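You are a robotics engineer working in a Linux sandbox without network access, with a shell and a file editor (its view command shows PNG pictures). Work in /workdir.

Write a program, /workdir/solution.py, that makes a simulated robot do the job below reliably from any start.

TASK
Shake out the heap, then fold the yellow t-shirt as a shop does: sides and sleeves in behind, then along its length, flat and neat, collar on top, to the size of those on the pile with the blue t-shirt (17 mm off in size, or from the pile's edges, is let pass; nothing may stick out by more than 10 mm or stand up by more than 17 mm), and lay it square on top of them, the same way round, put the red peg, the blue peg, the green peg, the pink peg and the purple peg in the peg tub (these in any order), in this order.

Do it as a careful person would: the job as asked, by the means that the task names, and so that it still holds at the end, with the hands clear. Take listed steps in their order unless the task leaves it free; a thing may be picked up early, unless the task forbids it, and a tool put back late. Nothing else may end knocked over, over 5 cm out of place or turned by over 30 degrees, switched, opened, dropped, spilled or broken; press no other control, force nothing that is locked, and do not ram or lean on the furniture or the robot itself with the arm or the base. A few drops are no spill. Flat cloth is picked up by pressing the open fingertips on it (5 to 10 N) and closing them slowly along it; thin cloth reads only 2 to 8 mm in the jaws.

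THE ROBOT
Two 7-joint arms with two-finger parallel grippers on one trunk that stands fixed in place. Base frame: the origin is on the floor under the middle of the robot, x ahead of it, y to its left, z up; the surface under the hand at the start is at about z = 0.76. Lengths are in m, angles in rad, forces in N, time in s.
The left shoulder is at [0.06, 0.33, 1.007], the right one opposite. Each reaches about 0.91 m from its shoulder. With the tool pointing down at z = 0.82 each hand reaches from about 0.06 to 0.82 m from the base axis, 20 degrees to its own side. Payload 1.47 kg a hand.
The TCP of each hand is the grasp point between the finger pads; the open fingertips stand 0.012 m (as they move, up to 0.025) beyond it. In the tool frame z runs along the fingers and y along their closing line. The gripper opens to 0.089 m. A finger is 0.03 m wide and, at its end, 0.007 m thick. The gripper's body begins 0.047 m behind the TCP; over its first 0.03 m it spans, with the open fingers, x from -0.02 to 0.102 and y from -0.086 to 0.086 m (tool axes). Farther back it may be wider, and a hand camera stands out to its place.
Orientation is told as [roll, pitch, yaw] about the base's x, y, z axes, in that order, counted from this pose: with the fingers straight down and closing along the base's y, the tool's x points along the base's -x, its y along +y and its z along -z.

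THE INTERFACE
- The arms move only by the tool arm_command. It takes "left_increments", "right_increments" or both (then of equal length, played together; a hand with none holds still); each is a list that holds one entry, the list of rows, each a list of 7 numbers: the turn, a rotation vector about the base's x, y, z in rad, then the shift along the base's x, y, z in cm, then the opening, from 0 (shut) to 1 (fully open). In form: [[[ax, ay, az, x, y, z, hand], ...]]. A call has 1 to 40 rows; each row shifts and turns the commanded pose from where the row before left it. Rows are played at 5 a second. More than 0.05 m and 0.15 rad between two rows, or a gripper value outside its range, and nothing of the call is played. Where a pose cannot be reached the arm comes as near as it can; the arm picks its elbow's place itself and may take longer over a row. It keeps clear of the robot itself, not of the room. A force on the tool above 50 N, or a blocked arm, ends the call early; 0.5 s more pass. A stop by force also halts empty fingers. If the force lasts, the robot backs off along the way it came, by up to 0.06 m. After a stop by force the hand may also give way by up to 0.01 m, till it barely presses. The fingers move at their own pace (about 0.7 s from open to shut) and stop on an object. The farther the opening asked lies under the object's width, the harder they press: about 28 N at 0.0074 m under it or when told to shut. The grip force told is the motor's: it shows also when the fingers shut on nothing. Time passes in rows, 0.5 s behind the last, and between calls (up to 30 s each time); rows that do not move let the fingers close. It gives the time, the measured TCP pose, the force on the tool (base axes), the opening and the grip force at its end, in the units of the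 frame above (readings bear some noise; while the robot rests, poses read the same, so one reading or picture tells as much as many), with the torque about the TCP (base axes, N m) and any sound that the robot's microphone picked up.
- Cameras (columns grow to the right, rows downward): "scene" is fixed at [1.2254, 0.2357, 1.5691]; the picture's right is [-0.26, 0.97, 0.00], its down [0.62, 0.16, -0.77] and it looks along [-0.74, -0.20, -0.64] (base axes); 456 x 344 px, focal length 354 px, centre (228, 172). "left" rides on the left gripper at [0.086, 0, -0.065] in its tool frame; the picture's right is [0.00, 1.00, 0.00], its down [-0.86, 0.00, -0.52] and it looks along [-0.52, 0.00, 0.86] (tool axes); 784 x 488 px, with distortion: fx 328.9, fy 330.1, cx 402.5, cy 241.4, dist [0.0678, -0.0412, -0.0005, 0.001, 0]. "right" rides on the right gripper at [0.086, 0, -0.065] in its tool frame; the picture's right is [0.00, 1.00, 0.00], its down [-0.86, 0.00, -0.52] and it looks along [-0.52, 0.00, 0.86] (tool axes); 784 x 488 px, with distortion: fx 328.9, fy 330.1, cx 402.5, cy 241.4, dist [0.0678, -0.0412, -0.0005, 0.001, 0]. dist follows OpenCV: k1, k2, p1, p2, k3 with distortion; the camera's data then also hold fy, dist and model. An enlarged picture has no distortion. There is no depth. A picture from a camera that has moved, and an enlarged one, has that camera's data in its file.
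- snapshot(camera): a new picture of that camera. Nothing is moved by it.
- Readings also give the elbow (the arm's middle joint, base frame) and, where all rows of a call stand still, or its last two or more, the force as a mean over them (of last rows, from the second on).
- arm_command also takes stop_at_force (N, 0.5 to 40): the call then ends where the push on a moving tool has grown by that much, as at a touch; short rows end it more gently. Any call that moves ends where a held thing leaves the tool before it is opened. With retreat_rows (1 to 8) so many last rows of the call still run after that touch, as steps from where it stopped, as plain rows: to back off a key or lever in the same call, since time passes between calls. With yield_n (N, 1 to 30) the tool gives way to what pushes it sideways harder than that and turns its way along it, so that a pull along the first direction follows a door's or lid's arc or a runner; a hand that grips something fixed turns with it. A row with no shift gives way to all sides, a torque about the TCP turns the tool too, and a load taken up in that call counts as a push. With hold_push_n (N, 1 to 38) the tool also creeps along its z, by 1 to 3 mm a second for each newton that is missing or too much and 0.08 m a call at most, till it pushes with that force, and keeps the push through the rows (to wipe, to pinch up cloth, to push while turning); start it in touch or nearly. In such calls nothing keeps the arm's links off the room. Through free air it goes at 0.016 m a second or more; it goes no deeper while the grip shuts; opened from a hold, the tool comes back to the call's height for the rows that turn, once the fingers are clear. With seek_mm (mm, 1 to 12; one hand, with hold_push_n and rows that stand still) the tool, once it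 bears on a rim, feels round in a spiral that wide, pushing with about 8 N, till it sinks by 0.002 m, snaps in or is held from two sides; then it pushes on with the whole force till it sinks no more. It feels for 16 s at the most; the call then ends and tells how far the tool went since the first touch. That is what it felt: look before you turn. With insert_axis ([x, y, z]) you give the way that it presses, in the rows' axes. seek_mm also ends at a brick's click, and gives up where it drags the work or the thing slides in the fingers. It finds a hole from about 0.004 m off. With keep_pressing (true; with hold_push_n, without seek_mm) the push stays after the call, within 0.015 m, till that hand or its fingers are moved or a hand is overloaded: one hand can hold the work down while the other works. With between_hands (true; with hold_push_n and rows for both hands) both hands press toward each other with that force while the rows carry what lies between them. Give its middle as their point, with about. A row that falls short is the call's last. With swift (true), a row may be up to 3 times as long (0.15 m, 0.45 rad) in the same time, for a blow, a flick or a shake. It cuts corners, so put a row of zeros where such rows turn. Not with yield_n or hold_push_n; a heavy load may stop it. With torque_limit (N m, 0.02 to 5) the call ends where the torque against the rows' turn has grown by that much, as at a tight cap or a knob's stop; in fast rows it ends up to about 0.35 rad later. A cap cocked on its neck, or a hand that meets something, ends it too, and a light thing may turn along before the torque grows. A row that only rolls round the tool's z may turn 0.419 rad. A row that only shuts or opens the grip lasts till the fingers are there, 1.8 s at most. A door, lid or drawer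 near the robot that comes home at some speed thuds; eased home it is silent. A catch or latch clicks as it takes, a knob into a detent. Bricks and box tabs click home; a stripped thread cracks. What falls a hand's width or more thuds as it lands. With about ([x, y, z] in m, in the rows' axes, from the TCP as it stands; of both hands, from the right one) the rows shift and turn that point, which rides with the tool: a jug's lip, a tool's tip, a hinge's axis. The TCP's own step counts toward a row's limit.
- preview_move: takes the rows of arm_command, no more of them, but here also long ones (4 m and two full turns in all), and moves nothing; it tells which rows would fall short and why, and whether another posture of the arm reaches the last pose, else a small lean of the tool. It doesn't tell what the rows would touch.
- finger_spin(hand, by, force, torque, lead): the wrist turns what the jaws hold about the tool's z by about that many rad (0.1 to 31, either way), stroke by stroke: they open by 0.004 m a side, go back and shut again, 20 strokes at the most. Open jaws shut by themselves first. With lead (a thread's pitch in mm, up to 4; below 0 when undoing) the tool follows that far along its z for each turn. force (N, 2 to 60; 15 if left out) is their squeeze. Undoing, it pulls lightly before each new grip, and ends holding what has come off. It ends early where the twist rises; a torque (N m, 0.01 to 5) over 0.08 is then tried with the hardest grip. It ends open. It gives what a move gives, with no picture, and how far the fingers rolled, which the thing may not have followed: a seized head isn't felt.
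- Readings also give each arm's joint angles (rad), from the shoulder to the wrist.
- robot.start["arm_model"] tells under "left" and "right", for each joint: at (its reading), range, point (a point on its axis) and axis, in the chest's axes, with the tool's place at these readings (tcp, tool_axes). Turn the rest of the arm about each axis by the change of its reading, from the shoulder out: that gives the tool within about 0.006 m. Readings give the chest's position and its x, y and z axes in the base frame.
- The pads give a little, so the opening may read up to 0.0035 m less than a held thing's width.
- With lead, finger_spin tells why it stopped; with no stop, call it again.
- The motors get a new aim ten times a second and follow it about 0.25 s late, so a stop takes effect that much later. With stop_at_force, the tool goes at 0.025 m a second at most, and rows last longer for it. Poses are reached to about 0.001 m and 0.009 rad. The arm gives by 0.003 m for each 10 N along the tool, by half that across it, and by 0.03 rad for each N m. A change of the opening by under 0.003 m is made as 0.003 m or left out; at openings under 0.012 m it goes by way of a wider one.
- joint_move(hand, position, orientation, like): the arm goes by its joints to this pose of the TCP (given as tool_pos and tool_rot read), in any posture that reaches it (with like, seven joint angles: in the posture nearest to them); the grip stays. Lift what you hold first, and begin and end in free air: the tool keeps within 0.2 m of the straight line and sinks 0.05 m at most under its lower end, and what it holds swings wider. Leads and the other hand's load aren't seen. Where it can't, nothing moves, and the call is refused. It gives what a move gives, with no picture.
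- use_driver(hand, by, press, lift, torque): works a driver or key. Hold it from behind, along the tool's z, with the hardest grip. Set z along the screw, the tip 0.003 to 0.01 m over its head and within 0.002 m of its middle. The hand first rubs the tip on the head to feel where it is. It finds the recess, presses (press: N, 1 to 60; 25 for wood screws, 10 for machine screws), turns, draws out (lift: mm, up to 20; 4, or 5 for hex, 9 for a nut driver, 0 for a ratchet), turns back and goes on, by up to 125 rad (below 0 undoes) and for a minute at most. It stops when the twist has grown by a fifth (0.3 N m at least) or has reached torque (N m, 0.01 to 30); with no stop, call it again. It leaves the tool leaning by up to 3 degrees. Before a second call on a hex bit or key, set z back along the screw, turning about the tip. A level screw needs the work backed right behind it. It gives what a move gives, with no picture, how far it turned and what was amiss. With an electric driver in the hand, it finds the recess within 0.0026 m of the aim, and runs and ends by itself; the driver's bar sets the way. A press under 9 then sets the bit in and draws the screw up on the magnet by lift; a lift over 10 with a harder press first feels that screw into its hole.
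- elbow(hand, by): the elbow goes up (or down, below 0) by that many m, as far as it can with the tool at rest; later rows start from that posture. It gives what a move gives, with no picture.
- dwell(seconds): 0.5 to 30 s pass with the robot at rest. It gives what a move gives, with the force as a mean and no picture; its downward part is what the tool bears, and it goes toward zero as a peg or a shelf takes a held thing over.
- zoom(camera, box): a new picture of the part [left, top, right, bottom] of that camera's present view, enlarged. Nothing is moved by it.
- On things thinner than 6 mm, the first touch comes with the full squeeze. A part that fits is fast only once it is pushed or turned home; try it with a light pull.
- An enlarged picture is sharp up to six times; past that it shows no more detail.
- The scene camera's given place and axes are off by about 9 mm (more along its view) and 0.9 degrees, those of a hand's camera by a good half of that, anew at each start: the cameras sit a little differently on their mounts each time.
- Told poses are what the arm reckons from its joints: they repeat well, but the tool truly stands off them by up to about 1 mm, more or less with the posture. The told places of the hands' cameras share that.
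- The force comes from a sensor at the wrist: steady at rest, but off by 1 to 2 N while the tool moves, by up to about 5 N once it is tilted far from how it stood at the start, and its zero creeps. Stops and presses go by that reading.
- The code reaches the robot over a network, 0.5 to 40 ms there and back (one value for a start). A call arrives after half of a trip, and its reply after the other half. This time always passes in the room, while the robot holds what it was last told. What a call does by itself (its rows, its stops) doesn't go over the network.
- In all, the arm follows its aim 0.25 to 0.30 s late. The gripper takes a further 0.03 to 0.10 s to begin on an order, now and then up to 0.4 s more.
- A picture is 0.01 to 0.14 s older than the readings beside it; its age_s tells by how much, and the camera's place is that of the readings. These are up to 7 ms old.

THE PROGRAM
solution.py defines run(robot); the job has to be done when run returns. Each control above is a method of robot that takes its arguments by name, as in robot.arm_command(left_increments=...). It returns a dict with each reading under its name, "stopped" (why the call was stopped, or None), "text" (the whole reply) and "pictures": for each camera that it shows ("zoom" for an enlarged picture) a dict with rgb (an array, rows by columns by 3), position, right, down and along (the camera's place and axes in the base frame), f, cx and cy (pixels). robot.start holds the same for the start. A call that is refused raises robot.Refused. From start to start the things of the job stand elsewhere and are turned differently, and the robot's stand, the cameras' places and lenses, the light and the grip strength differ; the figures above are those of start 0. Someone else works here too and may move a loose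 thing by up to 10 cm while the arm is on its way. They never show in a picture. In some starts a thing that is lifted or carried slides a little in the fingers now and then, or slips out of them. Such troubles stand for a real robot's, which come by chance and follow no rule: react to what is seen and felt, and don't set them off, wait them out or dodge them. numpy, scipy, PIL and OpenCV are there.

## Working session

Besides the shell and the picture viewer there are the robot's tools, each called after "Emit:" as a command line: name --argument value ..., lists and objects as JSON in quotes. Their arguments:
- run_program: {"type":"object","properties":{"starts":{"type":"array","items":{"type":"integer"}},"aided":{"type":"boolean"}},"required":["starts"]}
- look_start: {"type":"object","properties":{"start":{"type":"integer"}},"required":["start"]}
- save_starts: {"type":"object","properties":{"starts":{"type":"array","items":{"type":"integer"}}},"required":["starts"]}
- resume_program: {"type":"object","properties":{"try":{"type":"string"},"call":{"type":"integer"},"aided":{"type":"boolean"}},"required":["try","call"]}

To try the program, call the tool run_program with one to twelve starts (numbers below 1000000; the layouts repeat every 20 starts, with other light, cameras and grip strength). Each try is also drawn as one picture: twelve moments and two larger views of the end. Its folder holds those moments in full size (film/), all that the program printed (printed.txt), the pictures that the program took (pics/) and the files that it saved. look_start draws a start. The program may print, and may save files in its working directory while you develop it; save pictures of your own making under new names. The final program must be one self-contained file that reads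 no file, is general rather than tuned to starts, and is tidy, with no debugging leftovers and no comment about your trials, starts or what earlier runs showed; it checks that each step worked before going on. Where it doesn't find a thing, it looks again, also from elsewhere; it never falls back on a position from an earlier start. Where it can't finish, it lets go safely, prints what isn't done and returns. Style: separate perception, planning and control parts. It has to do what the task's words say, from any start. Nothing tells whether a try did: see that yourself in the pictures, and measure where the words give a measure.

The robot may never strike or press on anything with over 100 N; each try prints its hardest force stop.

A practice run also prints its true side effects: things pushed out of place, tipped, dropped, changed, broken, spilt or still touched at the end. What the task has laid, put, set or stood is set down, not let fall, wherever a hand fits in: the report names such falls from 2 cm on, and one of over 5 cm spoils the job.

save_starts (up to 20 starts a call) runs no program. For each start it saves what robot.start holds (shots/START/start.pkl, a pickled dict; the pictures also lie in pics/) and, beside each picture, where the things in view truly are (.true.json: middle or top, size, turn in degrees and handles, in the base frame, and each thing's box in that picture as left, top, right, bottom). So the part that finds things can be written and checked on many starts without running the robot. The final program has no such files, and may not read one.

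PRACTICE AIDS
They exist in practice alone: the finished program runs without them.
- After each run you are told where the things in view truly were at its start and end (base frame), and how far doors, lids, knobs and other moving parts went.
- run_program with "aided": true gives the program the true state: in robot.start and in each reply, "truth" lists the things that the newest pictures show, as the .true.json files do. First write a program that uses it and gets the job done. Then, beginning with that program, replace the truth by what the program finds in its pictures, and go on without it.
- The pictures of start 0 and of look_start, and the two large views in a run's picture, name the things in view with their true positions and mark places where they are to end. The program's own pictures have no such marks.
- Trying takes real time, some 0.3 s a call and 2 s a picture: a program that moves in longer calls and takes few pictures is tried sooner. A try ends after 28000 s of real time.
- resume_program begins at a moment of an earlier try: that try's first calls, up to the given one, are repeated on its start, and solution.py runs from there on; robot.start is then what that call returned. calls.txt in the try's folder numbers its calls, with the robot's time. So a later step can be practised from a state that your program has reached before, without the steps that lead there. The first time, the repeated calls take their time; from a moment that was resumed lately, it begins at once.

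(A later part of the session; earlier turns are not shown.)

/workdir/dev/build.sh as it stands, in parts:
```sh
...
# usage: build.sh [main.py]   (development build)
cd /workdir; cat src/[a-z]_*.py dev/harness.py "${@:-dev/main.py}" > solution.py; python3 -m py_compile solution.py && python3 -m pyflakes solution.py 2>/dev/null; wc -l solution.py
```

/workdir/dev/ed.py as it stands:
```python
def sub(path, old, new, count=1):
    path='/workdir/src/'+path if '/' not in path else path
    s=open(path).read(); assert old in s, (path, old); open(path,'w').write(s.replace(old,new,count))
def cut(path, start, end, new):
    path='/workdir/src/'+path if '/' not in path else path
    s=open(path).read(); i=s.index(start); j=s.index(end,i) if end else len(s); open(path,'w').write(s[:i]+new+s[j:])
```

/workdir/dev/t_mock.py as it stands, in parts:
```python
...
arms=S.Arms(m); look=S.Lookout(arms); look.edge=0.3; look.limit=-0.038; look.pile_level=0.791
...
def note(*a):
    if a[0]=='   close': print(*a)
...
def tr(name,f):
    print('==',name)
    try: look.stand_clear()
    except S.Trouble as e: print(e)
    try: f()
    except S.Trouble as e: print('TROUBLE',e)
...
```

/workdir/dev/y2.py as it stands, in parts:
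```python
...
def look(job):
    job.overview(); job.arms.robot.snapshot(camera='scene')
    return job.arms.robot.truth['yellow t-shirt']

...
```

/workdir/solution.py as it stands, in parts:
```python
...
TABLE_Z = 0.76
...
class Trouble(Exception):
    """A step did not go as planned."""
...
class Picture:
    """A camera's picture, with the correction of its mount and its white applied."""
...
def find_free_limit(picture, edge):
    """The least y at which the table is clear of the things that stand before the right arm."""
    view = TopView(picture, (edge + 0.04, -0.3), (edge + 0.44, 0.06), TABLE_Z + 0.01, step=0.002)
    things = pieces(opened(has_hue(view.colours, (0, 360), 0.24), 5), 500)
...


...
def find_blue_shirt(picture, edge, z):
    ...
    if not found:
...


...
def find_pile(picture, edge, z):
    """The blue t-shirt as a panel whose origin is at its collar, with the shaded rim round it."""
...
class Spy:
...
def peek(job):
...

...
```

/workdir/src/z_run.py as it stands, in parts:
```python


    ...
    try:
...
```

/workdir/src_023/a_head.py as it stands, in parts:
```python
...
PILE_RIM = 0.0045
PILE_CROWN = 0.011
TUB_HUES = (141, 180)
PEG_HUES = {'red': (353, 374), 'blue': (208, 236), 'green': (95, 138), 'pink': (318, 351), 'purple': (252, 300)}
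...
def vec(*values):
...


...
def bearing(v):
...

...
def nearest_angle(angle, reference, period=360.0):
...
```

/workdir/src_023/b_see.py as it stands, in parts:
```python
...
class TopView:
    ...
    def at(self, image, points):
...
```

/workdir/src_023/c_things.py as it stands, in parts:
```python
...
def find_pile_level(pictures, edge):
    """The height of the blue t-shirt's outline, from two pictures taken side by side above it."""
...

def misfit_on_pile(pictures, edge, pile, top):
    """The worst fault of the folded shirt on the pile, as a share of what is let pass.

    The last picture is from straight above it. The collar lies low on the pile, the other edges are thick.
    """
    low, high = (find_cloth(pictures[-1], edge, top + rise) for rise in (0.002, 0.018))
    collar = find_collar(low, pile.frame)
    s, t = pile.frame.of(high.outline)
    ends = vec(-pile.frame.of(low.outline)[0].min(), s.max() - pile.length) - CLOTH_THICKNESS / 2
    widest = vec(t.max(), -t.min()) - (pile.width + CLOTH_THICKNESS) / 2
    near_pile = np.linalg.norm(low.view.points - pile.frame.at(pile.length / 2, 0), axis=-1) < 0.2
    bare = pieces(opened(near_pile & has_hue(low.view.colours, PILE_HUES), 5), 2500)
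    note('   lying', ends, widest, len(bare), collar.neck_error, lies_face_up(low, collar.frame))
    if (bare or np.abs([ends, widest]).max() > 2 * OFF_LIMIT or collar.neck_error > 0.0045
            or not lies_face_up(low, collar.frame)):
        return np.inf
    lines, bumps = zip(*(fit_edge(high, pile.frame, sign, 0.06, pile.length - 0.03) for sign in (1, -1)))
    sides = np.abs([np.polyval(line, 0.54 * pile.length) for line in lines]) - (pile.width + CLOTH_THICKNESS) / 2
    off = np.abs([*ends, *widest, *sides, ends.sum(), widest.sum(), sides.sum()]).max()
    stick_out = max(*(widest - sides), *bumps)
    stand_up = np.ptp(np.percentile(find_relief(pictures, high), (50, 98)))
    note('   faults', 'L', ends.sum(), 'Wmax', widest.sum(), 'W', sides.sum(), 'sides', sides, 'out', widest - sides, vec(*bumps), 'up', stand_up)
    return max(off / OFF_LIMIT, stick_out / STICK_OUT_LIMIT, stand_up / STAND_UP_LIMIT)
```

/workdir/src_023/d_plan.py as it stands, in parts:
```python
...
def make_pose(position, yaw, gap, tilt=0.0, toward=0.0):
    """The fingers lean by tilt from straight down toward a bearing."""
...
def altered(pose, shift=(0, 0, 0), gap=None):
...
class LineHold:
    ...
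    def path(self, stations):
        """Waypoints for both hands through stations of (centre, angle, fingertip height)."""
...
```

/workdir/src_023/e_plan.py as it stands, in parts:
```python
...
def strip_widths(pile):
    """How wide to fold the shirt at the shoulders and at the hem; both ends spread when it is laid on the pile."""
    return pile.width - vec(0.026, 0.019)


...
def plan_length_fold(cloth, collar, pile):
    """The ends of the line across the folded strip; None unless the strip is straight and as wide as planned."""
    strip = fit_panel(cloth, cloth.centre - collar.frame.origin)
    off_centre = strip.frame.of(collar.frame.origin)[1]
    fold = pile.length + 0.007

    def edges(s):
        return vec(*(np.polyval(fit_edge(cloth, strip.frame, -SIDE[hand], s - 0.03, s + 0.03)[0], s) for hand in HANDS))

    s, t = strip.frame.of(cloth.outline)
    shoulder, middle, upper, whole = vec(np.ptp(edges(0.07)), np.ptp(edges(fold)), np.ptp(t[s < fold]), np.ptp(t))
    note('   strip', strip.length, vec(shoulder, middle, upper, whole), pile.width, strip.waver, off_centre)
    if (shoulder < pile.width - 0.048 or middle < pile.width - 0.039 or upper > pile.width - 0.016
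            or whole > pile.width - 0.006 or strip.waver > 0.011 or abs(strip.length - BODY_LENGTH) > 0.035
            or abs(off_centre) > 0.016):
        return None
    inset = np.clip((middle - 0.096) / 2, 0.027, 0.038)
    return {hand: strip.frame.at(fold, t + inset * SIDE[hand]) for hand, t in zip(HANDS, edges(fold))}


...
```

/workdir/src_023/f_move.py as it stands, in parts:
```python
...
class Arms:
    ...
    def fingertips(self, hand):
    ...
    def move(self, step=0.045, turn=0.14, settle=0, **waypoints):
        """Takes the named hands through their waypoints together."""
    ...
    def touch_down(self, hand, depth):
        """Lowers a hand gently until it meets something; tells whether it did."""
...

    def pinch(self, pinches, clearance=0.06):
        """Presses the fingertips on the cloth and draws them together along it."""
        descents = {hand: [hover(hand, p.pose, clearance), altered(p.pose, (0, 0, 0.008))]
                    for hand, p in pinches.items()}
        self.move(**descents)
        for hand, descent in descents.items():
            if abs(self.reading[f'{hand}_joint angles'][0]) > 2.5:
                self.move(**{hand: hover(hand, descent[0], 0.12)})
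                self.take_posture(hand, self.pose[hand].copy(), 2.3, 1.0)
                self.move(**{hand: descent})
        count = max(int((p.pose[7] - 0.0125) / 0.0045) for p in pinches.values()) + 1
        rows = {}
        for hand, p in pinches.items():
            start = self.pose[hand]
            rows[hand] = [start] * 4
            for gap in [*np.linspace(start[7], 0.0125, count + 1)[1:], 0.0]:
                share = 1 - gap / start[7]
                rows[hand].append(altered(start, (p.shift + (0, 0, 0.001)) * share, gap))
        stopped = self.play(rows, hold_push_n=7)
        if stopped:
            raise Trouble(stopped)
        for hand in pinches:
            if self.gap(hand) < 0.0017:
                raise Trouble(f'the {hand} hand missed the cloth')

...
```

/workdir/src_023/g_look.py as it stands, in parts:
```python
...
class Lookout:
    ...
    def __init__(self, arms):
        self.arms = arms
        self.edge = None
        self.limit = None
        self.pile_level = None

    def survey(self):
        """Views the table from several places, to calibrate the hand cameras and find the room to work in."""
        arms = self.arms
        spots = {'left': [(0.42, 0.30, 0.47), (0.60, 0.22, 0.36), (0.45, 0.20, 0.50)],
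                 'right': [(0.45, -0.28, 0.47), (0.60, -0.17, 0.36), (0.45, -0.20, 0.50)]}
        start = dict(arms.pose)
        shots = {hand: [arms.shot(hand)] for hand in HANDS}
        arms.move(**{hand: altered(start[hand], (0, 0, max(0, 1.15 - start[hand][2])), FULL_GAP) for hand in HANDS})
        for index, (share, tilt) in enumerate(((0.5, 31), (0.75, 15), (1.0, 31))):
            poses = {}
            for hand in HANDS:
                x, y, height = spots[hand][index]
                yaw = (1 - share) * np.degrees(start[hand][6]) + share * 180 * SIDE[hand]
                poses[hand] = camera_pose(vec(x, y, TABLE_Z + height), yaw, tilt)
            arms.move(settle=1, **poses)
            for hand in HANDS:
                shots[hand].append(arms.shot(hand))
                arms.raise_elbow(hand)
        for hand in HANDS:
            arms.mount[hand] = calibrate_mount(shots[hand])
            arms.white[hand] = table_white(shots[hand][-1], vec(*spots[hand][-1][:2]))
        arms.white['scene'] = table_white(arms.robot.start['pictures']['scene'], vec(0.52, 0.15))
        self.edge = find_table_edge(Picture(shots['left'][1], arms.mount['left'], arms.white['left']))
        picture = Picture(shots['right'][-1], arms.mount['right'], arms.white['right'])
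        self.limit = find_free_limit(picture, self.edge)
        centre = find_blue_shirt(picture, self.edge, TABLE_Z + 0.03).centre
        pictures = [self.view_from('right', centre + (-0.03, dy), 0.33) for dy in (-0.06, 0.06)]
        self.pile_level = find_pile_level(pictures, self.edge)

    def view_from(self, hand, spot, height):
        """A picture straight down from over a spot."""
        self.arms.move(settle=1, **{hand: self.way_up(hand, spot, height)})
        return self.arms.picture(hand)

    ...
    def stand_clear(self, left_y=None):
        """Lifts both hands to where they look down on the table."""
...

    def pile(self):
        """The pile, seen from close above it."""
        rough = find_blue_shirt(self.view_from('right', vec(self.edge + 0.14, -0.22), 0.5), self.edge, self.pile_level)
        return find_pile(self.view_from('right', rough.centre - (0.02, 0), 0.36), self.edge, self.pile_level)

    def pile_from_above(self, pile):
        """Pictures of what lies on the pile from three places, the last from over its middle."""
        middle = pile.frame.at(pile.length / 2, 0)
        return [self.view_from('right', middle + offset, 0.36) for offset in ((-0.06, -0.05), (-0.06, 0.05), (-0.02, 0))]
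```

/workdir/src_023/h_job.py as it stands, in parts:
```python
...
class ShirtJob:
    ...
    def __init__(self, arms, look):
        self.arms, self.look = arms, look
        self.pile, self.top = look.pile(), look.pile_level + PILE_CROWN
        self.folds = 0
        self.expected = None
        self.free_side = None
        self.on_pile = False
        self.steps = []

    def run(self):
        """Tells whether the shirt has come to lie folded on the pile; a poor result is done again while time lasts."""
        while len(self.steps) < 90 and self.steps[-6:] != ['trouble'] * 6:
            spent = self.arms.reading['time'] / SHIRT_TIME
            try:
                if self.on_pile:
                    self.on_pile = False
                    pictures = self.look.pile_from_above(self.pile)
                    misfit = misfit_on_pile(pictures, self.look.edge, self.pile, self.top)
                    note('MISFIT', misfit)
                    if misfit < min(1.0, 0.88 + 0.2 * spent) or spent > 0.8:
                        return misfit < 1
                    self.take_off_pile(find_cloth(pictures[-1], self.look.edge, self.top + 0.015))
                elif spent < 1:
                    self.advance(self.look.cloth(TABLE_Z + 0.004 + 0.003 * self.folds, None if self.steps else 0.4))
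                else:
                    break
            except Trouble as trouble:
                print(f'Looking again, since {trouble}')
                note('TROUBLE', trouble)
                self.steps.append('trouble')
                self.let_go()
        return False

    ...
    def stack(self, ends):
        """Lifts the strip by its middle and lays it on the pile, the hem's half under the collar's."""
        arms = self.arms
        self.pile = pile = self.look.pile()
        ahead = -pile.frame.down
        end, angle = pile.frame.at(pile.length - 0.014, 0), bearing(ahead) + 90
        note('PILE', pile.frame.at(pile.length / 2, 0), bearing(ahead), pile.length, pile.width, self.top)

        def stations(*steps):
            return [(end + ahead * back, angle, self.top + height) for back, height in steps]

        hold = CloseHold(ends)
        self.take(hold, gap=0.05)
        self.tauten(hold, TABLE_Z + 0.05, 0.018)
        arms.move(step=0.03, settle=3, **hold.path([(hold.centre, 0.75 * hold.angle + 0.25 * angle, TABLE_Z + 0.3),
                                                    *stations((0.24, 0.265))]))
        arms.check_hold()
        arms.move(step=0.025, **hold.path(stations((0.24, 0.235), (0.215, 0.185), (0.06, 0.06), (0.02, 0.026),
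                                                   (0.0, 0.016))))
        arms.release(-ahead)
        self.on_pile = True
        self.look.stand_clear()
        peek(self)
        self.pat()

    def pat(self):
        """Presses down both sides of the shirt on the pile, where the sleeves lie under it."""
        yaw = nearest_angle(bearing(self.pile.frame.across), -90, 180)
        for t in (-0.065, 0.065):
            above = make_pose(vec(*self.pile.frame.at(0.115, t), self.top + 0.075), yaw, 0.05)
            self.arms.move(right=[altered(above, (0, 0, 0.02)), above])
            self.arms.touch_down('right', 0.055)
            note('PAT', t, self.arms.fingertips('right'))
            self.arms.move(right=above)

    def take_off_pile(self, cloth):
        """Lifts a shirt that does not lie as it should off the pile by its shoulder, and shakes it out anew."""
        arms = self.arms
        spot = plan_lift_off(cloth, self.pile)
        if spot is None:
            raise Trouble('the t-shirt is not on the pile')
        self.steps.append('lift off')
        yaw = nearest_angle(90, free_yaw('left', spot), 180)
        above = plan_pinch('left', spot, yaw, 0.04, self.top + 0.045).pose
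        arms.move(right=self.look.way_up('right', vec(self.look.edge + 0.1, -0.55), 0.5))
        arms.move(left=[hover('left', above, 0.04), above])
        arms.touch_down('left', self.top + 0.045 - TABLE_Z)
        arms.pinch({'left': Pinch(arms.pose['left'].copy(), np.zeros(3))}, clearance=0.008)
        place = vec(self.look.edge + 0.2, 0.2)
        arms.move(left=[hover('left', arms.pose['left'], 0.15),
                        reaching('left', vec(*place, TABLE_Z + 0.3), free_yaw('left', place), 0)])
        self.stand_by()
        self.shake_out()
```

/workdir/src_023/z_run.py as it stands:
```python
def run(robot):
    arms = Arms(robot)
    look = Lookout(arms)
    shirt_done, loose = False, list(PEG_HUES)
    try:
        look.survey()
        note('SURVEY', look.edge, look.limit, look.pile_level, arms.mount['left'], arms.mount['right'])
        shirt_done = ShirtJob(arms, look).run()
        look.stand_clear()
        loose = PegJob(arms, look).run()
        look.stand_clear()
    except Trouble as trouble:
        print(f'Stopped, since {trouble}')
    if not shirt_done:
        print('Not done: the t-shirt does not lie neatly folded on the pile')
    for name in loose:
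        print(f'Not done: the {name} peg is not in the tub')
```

```bash
cd /workdir; python3 - <<'E'
import sys; sys.path.insert(0,'dev')
from ed import *
sub('a_head.py',"PILE_CROWN = 0.011\n","PILE_CROWN = 0.007\n")
sub('c_things.py',"def misfit_on_pile(pictures, edge, pile, top):","def misfit_on_pile(pictures, edge, pile, level):")
sub('c_things.py',"top + rise) for rise in (0.002, 0.018))","level + rise) for rise in (0.013, 0.029))")
sub('e_plan.py',"vec(0.026, 0.019)","vec(0.025, 0.017)")
sub('e_plan.py',"middle < pile.width - 0.039","middle < pile.width - 0.035")
sub('f_move.py','''    def pinch(self, pinches''','''    def dab(self, hand, spot, yaw, z):
        """Touches a surface that is about at a height and lifts off again; returns the height felt, if any."""
        above = make_pose(vec(*spot, z + 0.045), yaw, 0.05)
        self.move(**{hand: [altered(above, (0, 0, 0.03)), above]})
        felt = self.fingertips(hand)[2] if self.touch_down(hand, 0.055) else None
        self.move(**{hand: above})
        return felt

    def pinch(self, pinches''')
sub('g_look.py',"        self.pile_level = None\n","        self.pile_level = None\n        self.pile_top = None\n")
sub('g_look.py',"        self.pile_level = find_pile_level(pictures, self.edge)\n","""        self.pile_level = find_pile_level(pictures, self.edge)
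        seen_top = self.pile_level + PILE_CROWN
        self.pile_top = arms.dab('right', centre, -180, seen_top) or seen_top
""")
sub('h_job.py',"look.pile(), look.pile_level + PILE_CROWN","look.pile(), look.pile_top")
sub('h_job.py',"self.pile, self.top)\n                    note","self.pile, self.look.pile_level)\n                    note")
sub('h_job.py',"self.look.edge, self.top + 0.015))","self.look.edge, self.look.pile_level + 0.026))")
sub('h_job.py',"(0.06, 0.06), (0.02, 0.026),\n                                                   (0.0, 0.016))))","(0.06, 0.062), (0.02, 0.028),\n                                                   (0.0, 0.018))))")
cut('h_job.py',"    def pat(self):","    def take_off_pile",'''    def pat(self):
        """Presses down the shirt on the pile where the sleeves lie under it."""
        yaw = nearest_angle(bearing(self.pile.frame.across), -90, 180)
        for s, t in ((0.115, -0.065), (0.1, 0.0), (0.115, 0.065)):
            felt = self.arms.dab('right', self.pile.frame.at(s, t), yaw, self.top + 0.03)
            note('PAT', t, felt)

''')
sub('z_run.py',"look.pile_level, arms","look.pile_level, arms") 
sub('z_run.py',"arms.mount['right'])","arms.mount['right'], look.pile_top)")
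E
grep -n "self.top\|PILE_CROWN" src/*.py | cut -c1-170; cat /tmp/acc.py | head -20
```

```text
src/a_head.py:36:PILE_CROWN = 0.007
src/g_look.py:44:        seen_top = self.pile_level + PILE_CROWN
src/h_job.py:11:        self.pile, self.top = look.pile(), look.pile_top
src/h_job.py:320:        note('PILE', pile.frame.at(pile.length / 2, 0), bearing(ahead), pile.length, pile.width, self.top)
src/h_job.py:323:            return [(end + ahead * back, angle, self.top + height) for back, height in steps]
src/h_job.py:343:            felt = self.arms.dab('right', self.pile.frame.at(s, t), yaw, self.top + 0.03)
src/h_job.py:354:        above = plan_pinch('left', spot, yaw, 0.04, self.top + 0.045).pose
src/h_job.py:357:        arms.touch_down('left', self.top + 0.045 - TABLE_Z)
import sys,time; sys.path.insert(0,'/workdir')
from dev.stacks import *
S.note=lambda *a: print(*[np.round(np.array(x)*1e3,1) if isinstance(x,(float,np.ndarray,np.floating)) else x for x in a],end=' ')
for tag in sys.argv[1:]:
  for s in stacks(tag):
    f=S.Frame(s['centre']+S.heading(s['angle'])*s['length']/2,-S.heading(s['angle'])); pile=S.Panel(f,s['length'],s['width'],0)
    y=s['truth'].get('yellow t-shirt',{}); t=time.time()
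    print(s['r'][-3:],s['n'],end=' '); print('=>',round(S.misfit_on_pile(s['ps'],0.3,pile,s['top']),2),y.get('top_z'),round(time.time()-t,1))
```

```bash
cd /workdir; python3 - <<'E'
import sys; sys.path.insert(0,'dev')
from ed import *
sub('f_move.py',"vec(*spot, z + 0.045), yaw, 0.05)","vec(*spot, z + 0.055), yaw, 0.05)")
sub('f_move.py',"self.touch_down(hand, 0.055) else","self.touch_down(hand, 0.06) else")
sub('h_job.py',"yaw, self.top + 0.03)","yaw, self.top + 0.02)")
cut('g_look.py',"        picture = Picture(shots['right'][-1]","    def view_from",'''        self.limit = find_free_limit(Picture(shots['right'][-1], arms.mount['right'], arms.white['right']), self.edge)

    def gauge_pile(self):
        """Finds the level of the pile's outline by sight and the height of its top by touch."""
        centre = self.blue_shirt(TABLE_Z + 0.03).centre
        pictures = [self.view_from('right', centre + (-0.03, dy), 0.33) for dy in (-0.06, 0.06)]
        self.pile_level = find_pile_level(pictures, self.edge)
        seen_top = self.pile_level + PILE_CROWN
        self.pile_top = self.arms.dab('right', centre, -180, seen_top) or seen_top

''')
cut('g_look.py',"    def pile(self):","    def pile_from_above",'''    def blue_shirt(self, z):
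        """The blue shirt from high up; where it is not before the right arm, it is looked for from other places."""
        for x, y in ((0.14, -0.22), (0.14, -0.4), (0.3, -0.3), (0.2, -0.08)):
            try:
                return find_blue_shirt(self.view_from('right', vec(self.edge + x, y), 0.5), self.edge, z)
            except Trouble:
                pass
        raise Trouble('the blue t-shirt is not to be seen')

    def pile(self):
        """The pile, seen from close above it."""
        centre = self.blue_shirt(self.pile_level).centre
        return find_pile(self.view_from('right', centre - (0.02, 0), 0.36), self.edge, self.pile_level)

''')
sub('z_run.py',"        look.survey()\n","        look.survey()\n        look.gauge_pile()\n")
sub('h_job.py',"""            except Trouble as trouble:
                print(f'Looking again""","""            except (Trouble, ValueError) as trouble:
                print(f'Looking again""")
sub('i_pegs.py',"""            except Trouble as trouble:
                print(f'Looking again""","""            except (Trouble, ValueError) as trouble:
                print(f'Looking again""")
sub('h_job.py',"        self.look.stand_clear()\n        peek(self)\n        self.pat()","        self.look.stand_clear()\n        self.pat()")
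E
cat > dev/final.sh <<'E'
#!/bin/bash
# the clean build
cd /workdir; python3 - <<'P'
import glob,re
s=''.join(open(f).read() for f in sorted(glob.glob('src/[a-z]_*.py')))
s=''.join(l for l in s.splitlines(True) if not re.match(r'\s*note\(',l))
s=s.replace("            felt = self.arms.dab(","            self.arms.dab(")
s=re.sub(r'\n{4,}','\n\n\n',s)
s=re.sub(r'(?<!\n\n)\n(# -{20})',r'\n\n\1',s)
open('solution.py','w').write(s)
P
python3 -m py_compile solution.py && (python3 -m pyflakes solution.py 2>&1 | head); wc -l solution.py; awk 'length>120{print FILENAME": "FNR": "length}' solution.py
E
cat > dev/main.py <<'E'

_run = run
def run(robot):
    _run(Spy(robot))
E
bash dev/final.sh; python3 -m pycodestyle --max-line-length=120 solution.py 2>&1 | head; grep -n -B3 -A2 '^# ----' solution.py | head -120 | cut -c1-100
```

```text
python3.13: No module named pyflakes
1698 solution.py
solution.py: 1245: 121
python3.13: No module named pycodestyle
73-    return reference + (angle - reference + period / 2) % period - period / 2
74-
75-
76:# ---------------------------------------------------------------- perception: cameras
77-
78-
--
186-    return np.median(bright, 0)
187-
188-
189:# ---------------------------------------------------------------- perception: colours and shape
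190-
191-
--
248-        return self.mask[np.linalg.norm(self.view.points - tip, axis=-1) < 0.09].mean() < 0.3
249-
250-
251:# ---------------------------------------------------------------- perception: the table
252-
253-
--
268-    return max([-0.07] + [view.points[thing][:, 1].max() for thing in things]) + 0.025
269-
270-
271:# ---------------------------------------------------------------- perception: the t-shirt
272-
273-Collar = namedtuple('Collar', 'frame half_width neck_error shoulder_error')
--
459-    return None
460-
461-
462:# ---------------------------------------------------------------- perception: pile, pegs and tu
463-
464-Box = namedtuple('Box', 'centre angle length width')
--
533-    return opened(inside & has_hue(view.colours, PEG_HUES[name]), 3).sum() > 60
534-
535-
536:# ---------------------------------------------------------------- perception: the t-shirt on th
537-
538-
--
578-    return max(off / OFF_LIMIT, stick_out / STICK_OUT_LIMIT, stand_up / STAND_UP_LIMIT)
579-
580-
581:# ---------------------------------------------------------------- planning: poses
582-# A pose is a vector: TCP (3), lean as a rotation vector (3), unwrapped yaw (1), finger gap (1).
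583-
--
785-    return above
786-
787-
788:# ---------------------------------------------------------------- planning: the t-shirt
789-
790-Lay = namedtuple('Lay', 'end angle way')
--
955-    return min(spots[cloth.depth_at(spots) > 0.018], key=lambda spot: norm(spot - spots[0]), def
956-
957-
958:# ---------------------------------------------------------------- planning: the pegs
959-
960-
--
973-    return tub.centre + (-0.025, 0.025, 0.0, -0.012, 0.012)[count % 5] * heading(angle - 90), an
974-
975-
976:# ---------------------------------------------------------------- control
977-
978-
--
1151-            raise Trouble(stopped)
1152-
1153-
1154:# ---------------------------------------------------------------- the job: looking round
1155-
1156-
--
1245-        return [self.view_from('right', middle + offset, 0.36) for offset in ((-0.06, -0.05), (
1246-
1247-
1248:# ---------------------------------------------------------------- the job: the t-shirt
1249-
1250-
--
1595-        self.shake_out()
1596-
1597-
1598:# ---------------------------------------------------------------- the job: the pegs
1599-
1600-
```

```bash
cd /workdir; ls runs/023_start166 runs/023_start166/pics | head -24; sed -n '1,6p' runs/023_start166/calls.txt | cut -c1-300; cat runs/023_start166/printed.txt | head; cat dev/idx.py dev/stereo.py
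```

```text
runs/023_start166:
calls.txt
film
film.png
notes.txt
pics
printed.txt
solution.py
truth.jsonl

runs/023_start166/pics:
000_left.json
000_left.png
000_right.json
000_right.png
000_scene.json
000_scene.png
001_left.json
001_left.png
002_right.json
002_right.png
006_left.json
006_left.png
008_right.json
1 0.1 s snapshot
2 0.1 s snapshot
3 1.1 s arm_command
4 5.0 s arm_command
5 5.0 s snapshot
6 6.3 s elbow
import sys,re,json,functools; sys.path.insert(0,'/workdir')
from dev.vv import *
@functools.lru_cache(None)
def index(r):
    """call number -> picture file, for snapshots and zooms"""
    calls=[l.split() for l in open(r+'/calls.txt')]
    ns=[int(c[0]) for c in calls if c[3] in ('snapshot','zoom')]
    fs=[f for f in pics(r) if not os.path.basename(f).startswith('000')]
    if len(ns)!=len(fs): print('mismatch',r,len(ns),len(fs))
    return dict(zip(ns,fs))
def marks(r,word):
    return [(int(m.group(1)),m.group(2)) for m in re.finditer(r'#(\d+) \[[^\]]*\] +('+word+r'.*)',open(r+'/notes.txt').read())]
def at(r,n):
    ix=index(r); return ix[max(k for k in ix if k<=n)]
def runs(tag): return sorted(glob.glob(f'/workdir/runs/{tag}_*'))
import sys; sys.path.insert(0,'/workdir')
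from dev.states import *
from scipy import ndimage
def mounts(r):
    v=nums(' '.join(open(r+'/notes.txt').read().split('SURVEY')[1].split('#')[0].split()))
    return {'left':np.array(v[3:9]),'right':np.array(v[9:15])}
def height(ps,lo,hi,zs,step=0.0008,win=9):
    cost=[]
    for z in zs:
        vs=[]
        for p in ps:
            g=np.log(S.TopView(p,lo,hi,z,step).colours[...,:2].sum(-1)+0.05)
            g=cv2.GaussianBlur(g,(0,0),0.9)-cv2.GaussianBlur(g,(0,0),5)
            g/=np.sqrt(cv2.GaussianBlur(g*g,(0,0),5))+2e-3
            vs.append(g)
        cost.append(cv2.GaussianBlur(np.var(vs,0),(0,0),win/2))
    cost=np.array(cost); cost=ndimage.gaussian_filter1d(cost,1,0)
    return zs[cost.argmin(0)],cost.min(0)
def show_height(ps,lo,hi,z0,z1,txt=''):
    zs=np.arange(z0-0.01,z1+0.01,0.001); h,c=height(ps,lo,hi,zs)
    v=S.TopView(ps[-1],lo,hi,(z0+z1)/2,0.0008); m=ndimage.binary_fill_holes(S.is_yellow(v.colours))
    im=cv2.applyColorMap(np.clip((h-z0)/(z1-z0)*255,0,255).astype(np.uint8),cv2.COLORMAP_TURBO)[...,::-1].copy(); im[~m]//=4
    q=np.percentile(h[ndimage.binary_erosion(m,iterations=6)],[5,25,50,75,90,99])
    return lab(im[::-1,::-1],txt+' '+' '.join('%d'%(x*1000) for x in q)),np.ascontiguousarray(np.clip(v.colours*200,0,255).astype(np.uint8)[::-1,::-1]),h
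```

```bash
cd /workdir; python3 - <<'E'
import sys; sys.path.insert(0,'dev')
from ed import *
sub('g_look.py',"""        return [self.view_from('right', middle + offset, 0.36) for offset in ((-0.06, -0.05), (-0.06, 0.05), (-0.02, 0))]
""","""        offsets = (-0.06, -0.05), (-0.06, 0.05), (-0.02, 0)
        return [self.view_from('right', middle + offset, 0.36) for offset in offsets]
""")
sub('h_job.py',"            felt = self.arms.dab(","            self.arms.dab(")
sub('h_job.py',"            note('PAT', t, felt)\n","")
sub('z_run.py',"def run(robot):\n","# ---------------------------------------------------------------- the job as a whole\n\n\ndef run(robot):\n    \"\"\"Folds the shirt on to the pile, then stows the pegs, and prints whatever is left undone.\"\"\"\n")
s=open('dev/final.sh').read().replace('''s=s.replace("            felt = self.arms.dab(","            self.arms.dab(")\n''','').replace("(python3 -m pyflakes solution.py 2>&1 | head)","python3 dev/lint.py")
open('dev/final.sh','w').write(s)
E
cat > dev/lint.py <<'E'
import ast,builtins,symtable,re
src=open('/workdir/solution.py').read(); tree=ast.parse(src); top=symtable.symtable(src,'s','exec')
defined={s.get_name() for s in top.get_symbols() if s.is_assigned() or s.is_imported() or s.is_namespace()}
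def walk(t):
    for s in t.get_symbols():
        if s.is_global() and s.is_referenced() and s.get_name() not in defined and not hasattr(builtins,s.get_name()): print('undefined',s.get_name(),'in',t.get_name())
    for c in t.get_children(): walk(c)
walk(top)
for n in sorted(defined):
    if len(re.findall(r'\b'+n+r'\b',src))<2: print('unused global',n)
for f in ast.walk(tree):
    if isinstance(f,ast.FunctionDef):
        if len(re.findall(r'\b'+f.name+r'\b',src))<2 and not f.name.startswith('__'): print('unused def',f.name)
        loads={n.id for n in ast.walk(f) if isinstance(n,ast.Name) and isinstance(n.ctx,ast.Load)}
        stores={n.id for n in ast.walk(f) if isinstance(n,ast.Name) and isinstance(n.ctx,ast.Store)}|{a.arg for a in f.args.args}
        for n in stores-loads-{'_','self'}: print('unused local',n,'in',f.name)
E
bash dev/final.sh; grep -n -i -E "note|peek|debug|trial|start [0-9]|layout|open\(" solution.py | cut -c1-140
```

```text
unused local anchor in pinches
1703 solution.py
1486:        """Notes how a shirt should lie that has been trailed by one side, its shoulder in the left hand."""
```

```bash
cd /workdir; timeout 500 python3 dev/mock.py 0 runs/014_start100/pics/017_right.png 2>&1 | cut -c1-170 | awk '!s[$0]++' | head -30
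```

```text
Looking again, since the red peg is not in the hand
Not done: the t-shirt does not lie neatly folded on the pile
Not done: the blue peg is not in the tub
Not done: the green peg is not in the tub
Not done: the pink peg is not in the tub
Not done: the purple peg is not in the tub
Not done: the red peg is not in the tub
```

```bash
cd /workdir; cat dev/t_mock.py | cut -c1-220 | head -50
```

```text
import sys; sys.path.insert(0,'/workdir/dev'); sys.path.insert(0,'/workdir')
from mock import *
from t_collar import *
os.chdir('/tmp'); open('notes.txt','w')
V='V' in os.environ
m=Mock(0,tex='runs/014_start100/pics/017_right.png',verbose=V); m.zoom=lambda **k: m.out()
arms=S.Arms(m); look=S.Lookout(arms); look.edge=0.3; look.limit=-0.038; look.pile_level=0.791
arms.white['right']=S.vec(180,174,168); arms.white['scene']=S.vec(190,180,175)
S.peek=lambda *a: None
def note(*a):
    if a[0]=='   close': print(*a)
S.note=note
look.stand_clear(); job=S.ShirtJob(arms,look); pile=look.pile(); print(job.pile[1:], pile.frame.origin)
E=float(os.environ.get('E',0.3)); look.edge=E; pile=S.Panel(S.Frame(pile.frame.origin+(E-0.3-float(os.environ.get('DX',0)),float(os.environ.get('DY',0))),pile.frame.down),*pile[1:]); look.pile=lambda: pile; job.pile=pile
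def tr(name,f):
    print('==',name)
    try: look.stand_clear()
    except S.Trouble as e: print(e)
    try: f()
    except S.Trouble as e: print('TROUBLE',e)
job.steps=['x']; v=lambda x,y: S.vec(x+E-0.3,y)
tr('hem',lambda: job.spread_from_corners({'left':v(0.40,0.33),'right':v(0.39,0.06)}))
tr('corner',lambda: job.spread_from_corners({'left':v(0.42,0.13),'right':v(0.66,0.01)}))
tr('corner2',lambda: job.spread_from_corners({'left':v(0.36,0.33),'right':v(0.66,0.01)}))
tr('corner3',lambda: job.spread_from_corners({'left':v(0.66,0.4),'right':v(0.38,0.1)}))
tr('corner4',lambda: job.spread_from_corners({'left':v(0.66,0.36),'right':v(0.42,0.25)}))
tr('side from hem',lambda: job.spread_from_side({'left':v(0.33,0.22),'right':v(0.63,-0.04)}))
tr('side from 37',lambda: job.spread_from_side({'left':v(0.63,0.37),'right':v(0.34,0.15)}))
tr('side short',lambda: job.spread_from_side({'left':v(0.45,0.33),'right':v(0.40,0.14)}))
class C:
    depth_at=staticmethod(lambda p: np.ones(len(p)))
    centre=v(0.5,0.2)
tr('shake',lambda: job.pick_and_shake(C,v(0.45,0.2)))
tr('shake',lambda: job.pick_and_shake(C,v(0.33,-0.03)))
tr('shake',lambda: job.pick_and_shake(C,v(0.67,0.45)))
for fw in (1,-1):
    lay=S.plan_lay(E,-0.043,fw,0.3,S.FOLD_ANGLE); c=lay.end-0.078*lay.way; up=S.heading(lay.angle); print(fw,lay.end,c)
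    e={'left':lay.end-0.17*lay.way+0.18*up,'right':lay.end-0.17*lay.way-0.18*up}
    x=0.46 if fw<0 else 0.57
    tr('fold1',lambda: job.fold_first_side({'left':v(x,0.36),'right':v(x,0.0)},S.vec(fw,0)))
    tr('fold1 again',lambda: job.fold_first_side(e,-lay.way))
    tr('fold2',lambda: job.fold_second_side(e,-lay.way))
    tr('stack',lambda: job.stack({'left':c+0.048*S.normal(up),'right':c-0.048*S.normal(up)}))
    tr('views',lambda: look.pile_from_above(pile))
tr('off',lambda: (look.pile_from_above(pile),job.take_off_pile(C)))
```

```bash
cd /workdir; sed -i "s/look.pile_level=0.791/look.pile_level=0.791; look.pile_top=0.8035/" dev/t_mock.py; cat >> dev/t_mock.py <<'E'
for c in ((0.445,-0.226),(0.445,-0.19),(0.445,-0.33),(0.40,-0.13)):
    tr('dab',lambda: (look.view_from('right',v(*c)+(-0.03,0.06),0.33),arms.dab('right',v(*c),-180,0.803)))
E
head -8 dev/t_collar.py | cut -c1-200; for e in 0.3 0.2; do echo E $e; E=$e timeout 280 python3 dev/t_mock.py 2>&1 | cut -c1-150 | tr '\n' '|' | cut -c1-2500; echo; done
```

```text
import sys,time; sys.path.insert(0,'/workdir')
from dev.vv import *
import solution as S
def pic_of(f,mount=np.zeros(6),edge=0.3):
    p=load(f); return S.Picture(p,mount,S.table_white(p,S.vec(edge+0.2,0.2 if 'right' not in os.path.basename(f) else -0.2)))
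def cloth_of(f,edge=0.30): return S.find_cloth(pic_of(f,edge=edge),edge)
def draw(c): return np.clip(c.view.colours*200,0,255).astype(np.uint8).copy()
def px(c,p): q=(np.asarray(p)-c.view.low)/c.view.step; return (int(round(q[1])),int(round(q[0])))
E 0.3
(np.float64(0.23110556234719043), np.float64(0.1924801679400321), 0.0014846769816959787) [ 0.57067848 -0.22656241]|== hem|== corner|== corner2|== corner3|== corner4|== side from hem|== side from 37|== side short|== shake|== shake|== shake|1 [0.60011958 0.08037208] [0.55317801 0.14266565]|== fold1|== fold1 again|== fold2|== stack|== views|-1 [0.46772028 0.25607189] [0.51466185 0.19377832]|== fold1|== fold1 again|== fold2|== stack|== views|== off|== dab|== dab|== dab|== dab|

E 0.2
(np.float64(0.23110556234719043), np.float64(0.1924801679400321), 0.0014846769816959787) [ 0.57067848 -0.22656241]|== hem|== corner|== corner2|== corner3|== corner4|== side from hem|== side from 37|== side short|== shake|== shake|== shake|1 [0.50011958 0.08037208] [0.45317801 0.14266565]|== fold1|#135 NEAR 0.004 upper palm 3|#136 NEAR -0.004 upper palm 0|== fold1 again|== fold2|== stack|== views|-1 [0.36772028 0.25607189] [0.41466185 0.19377832]|== fold1|== fold1 again|#192 NEAR 0.006 upper palm 3|#193 NEAR -0.002 upper palm 0|== fold2|== stack|== views|== off|== dab|== dab|== dab|== dab|
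```

```bash
cd /workdir; bash dev/final.sh; rm -rf src_024; cp -r src src_024; cp solution.py solution_024.py
```

```text
unused local anchor in pinches
1703 solution.py
```

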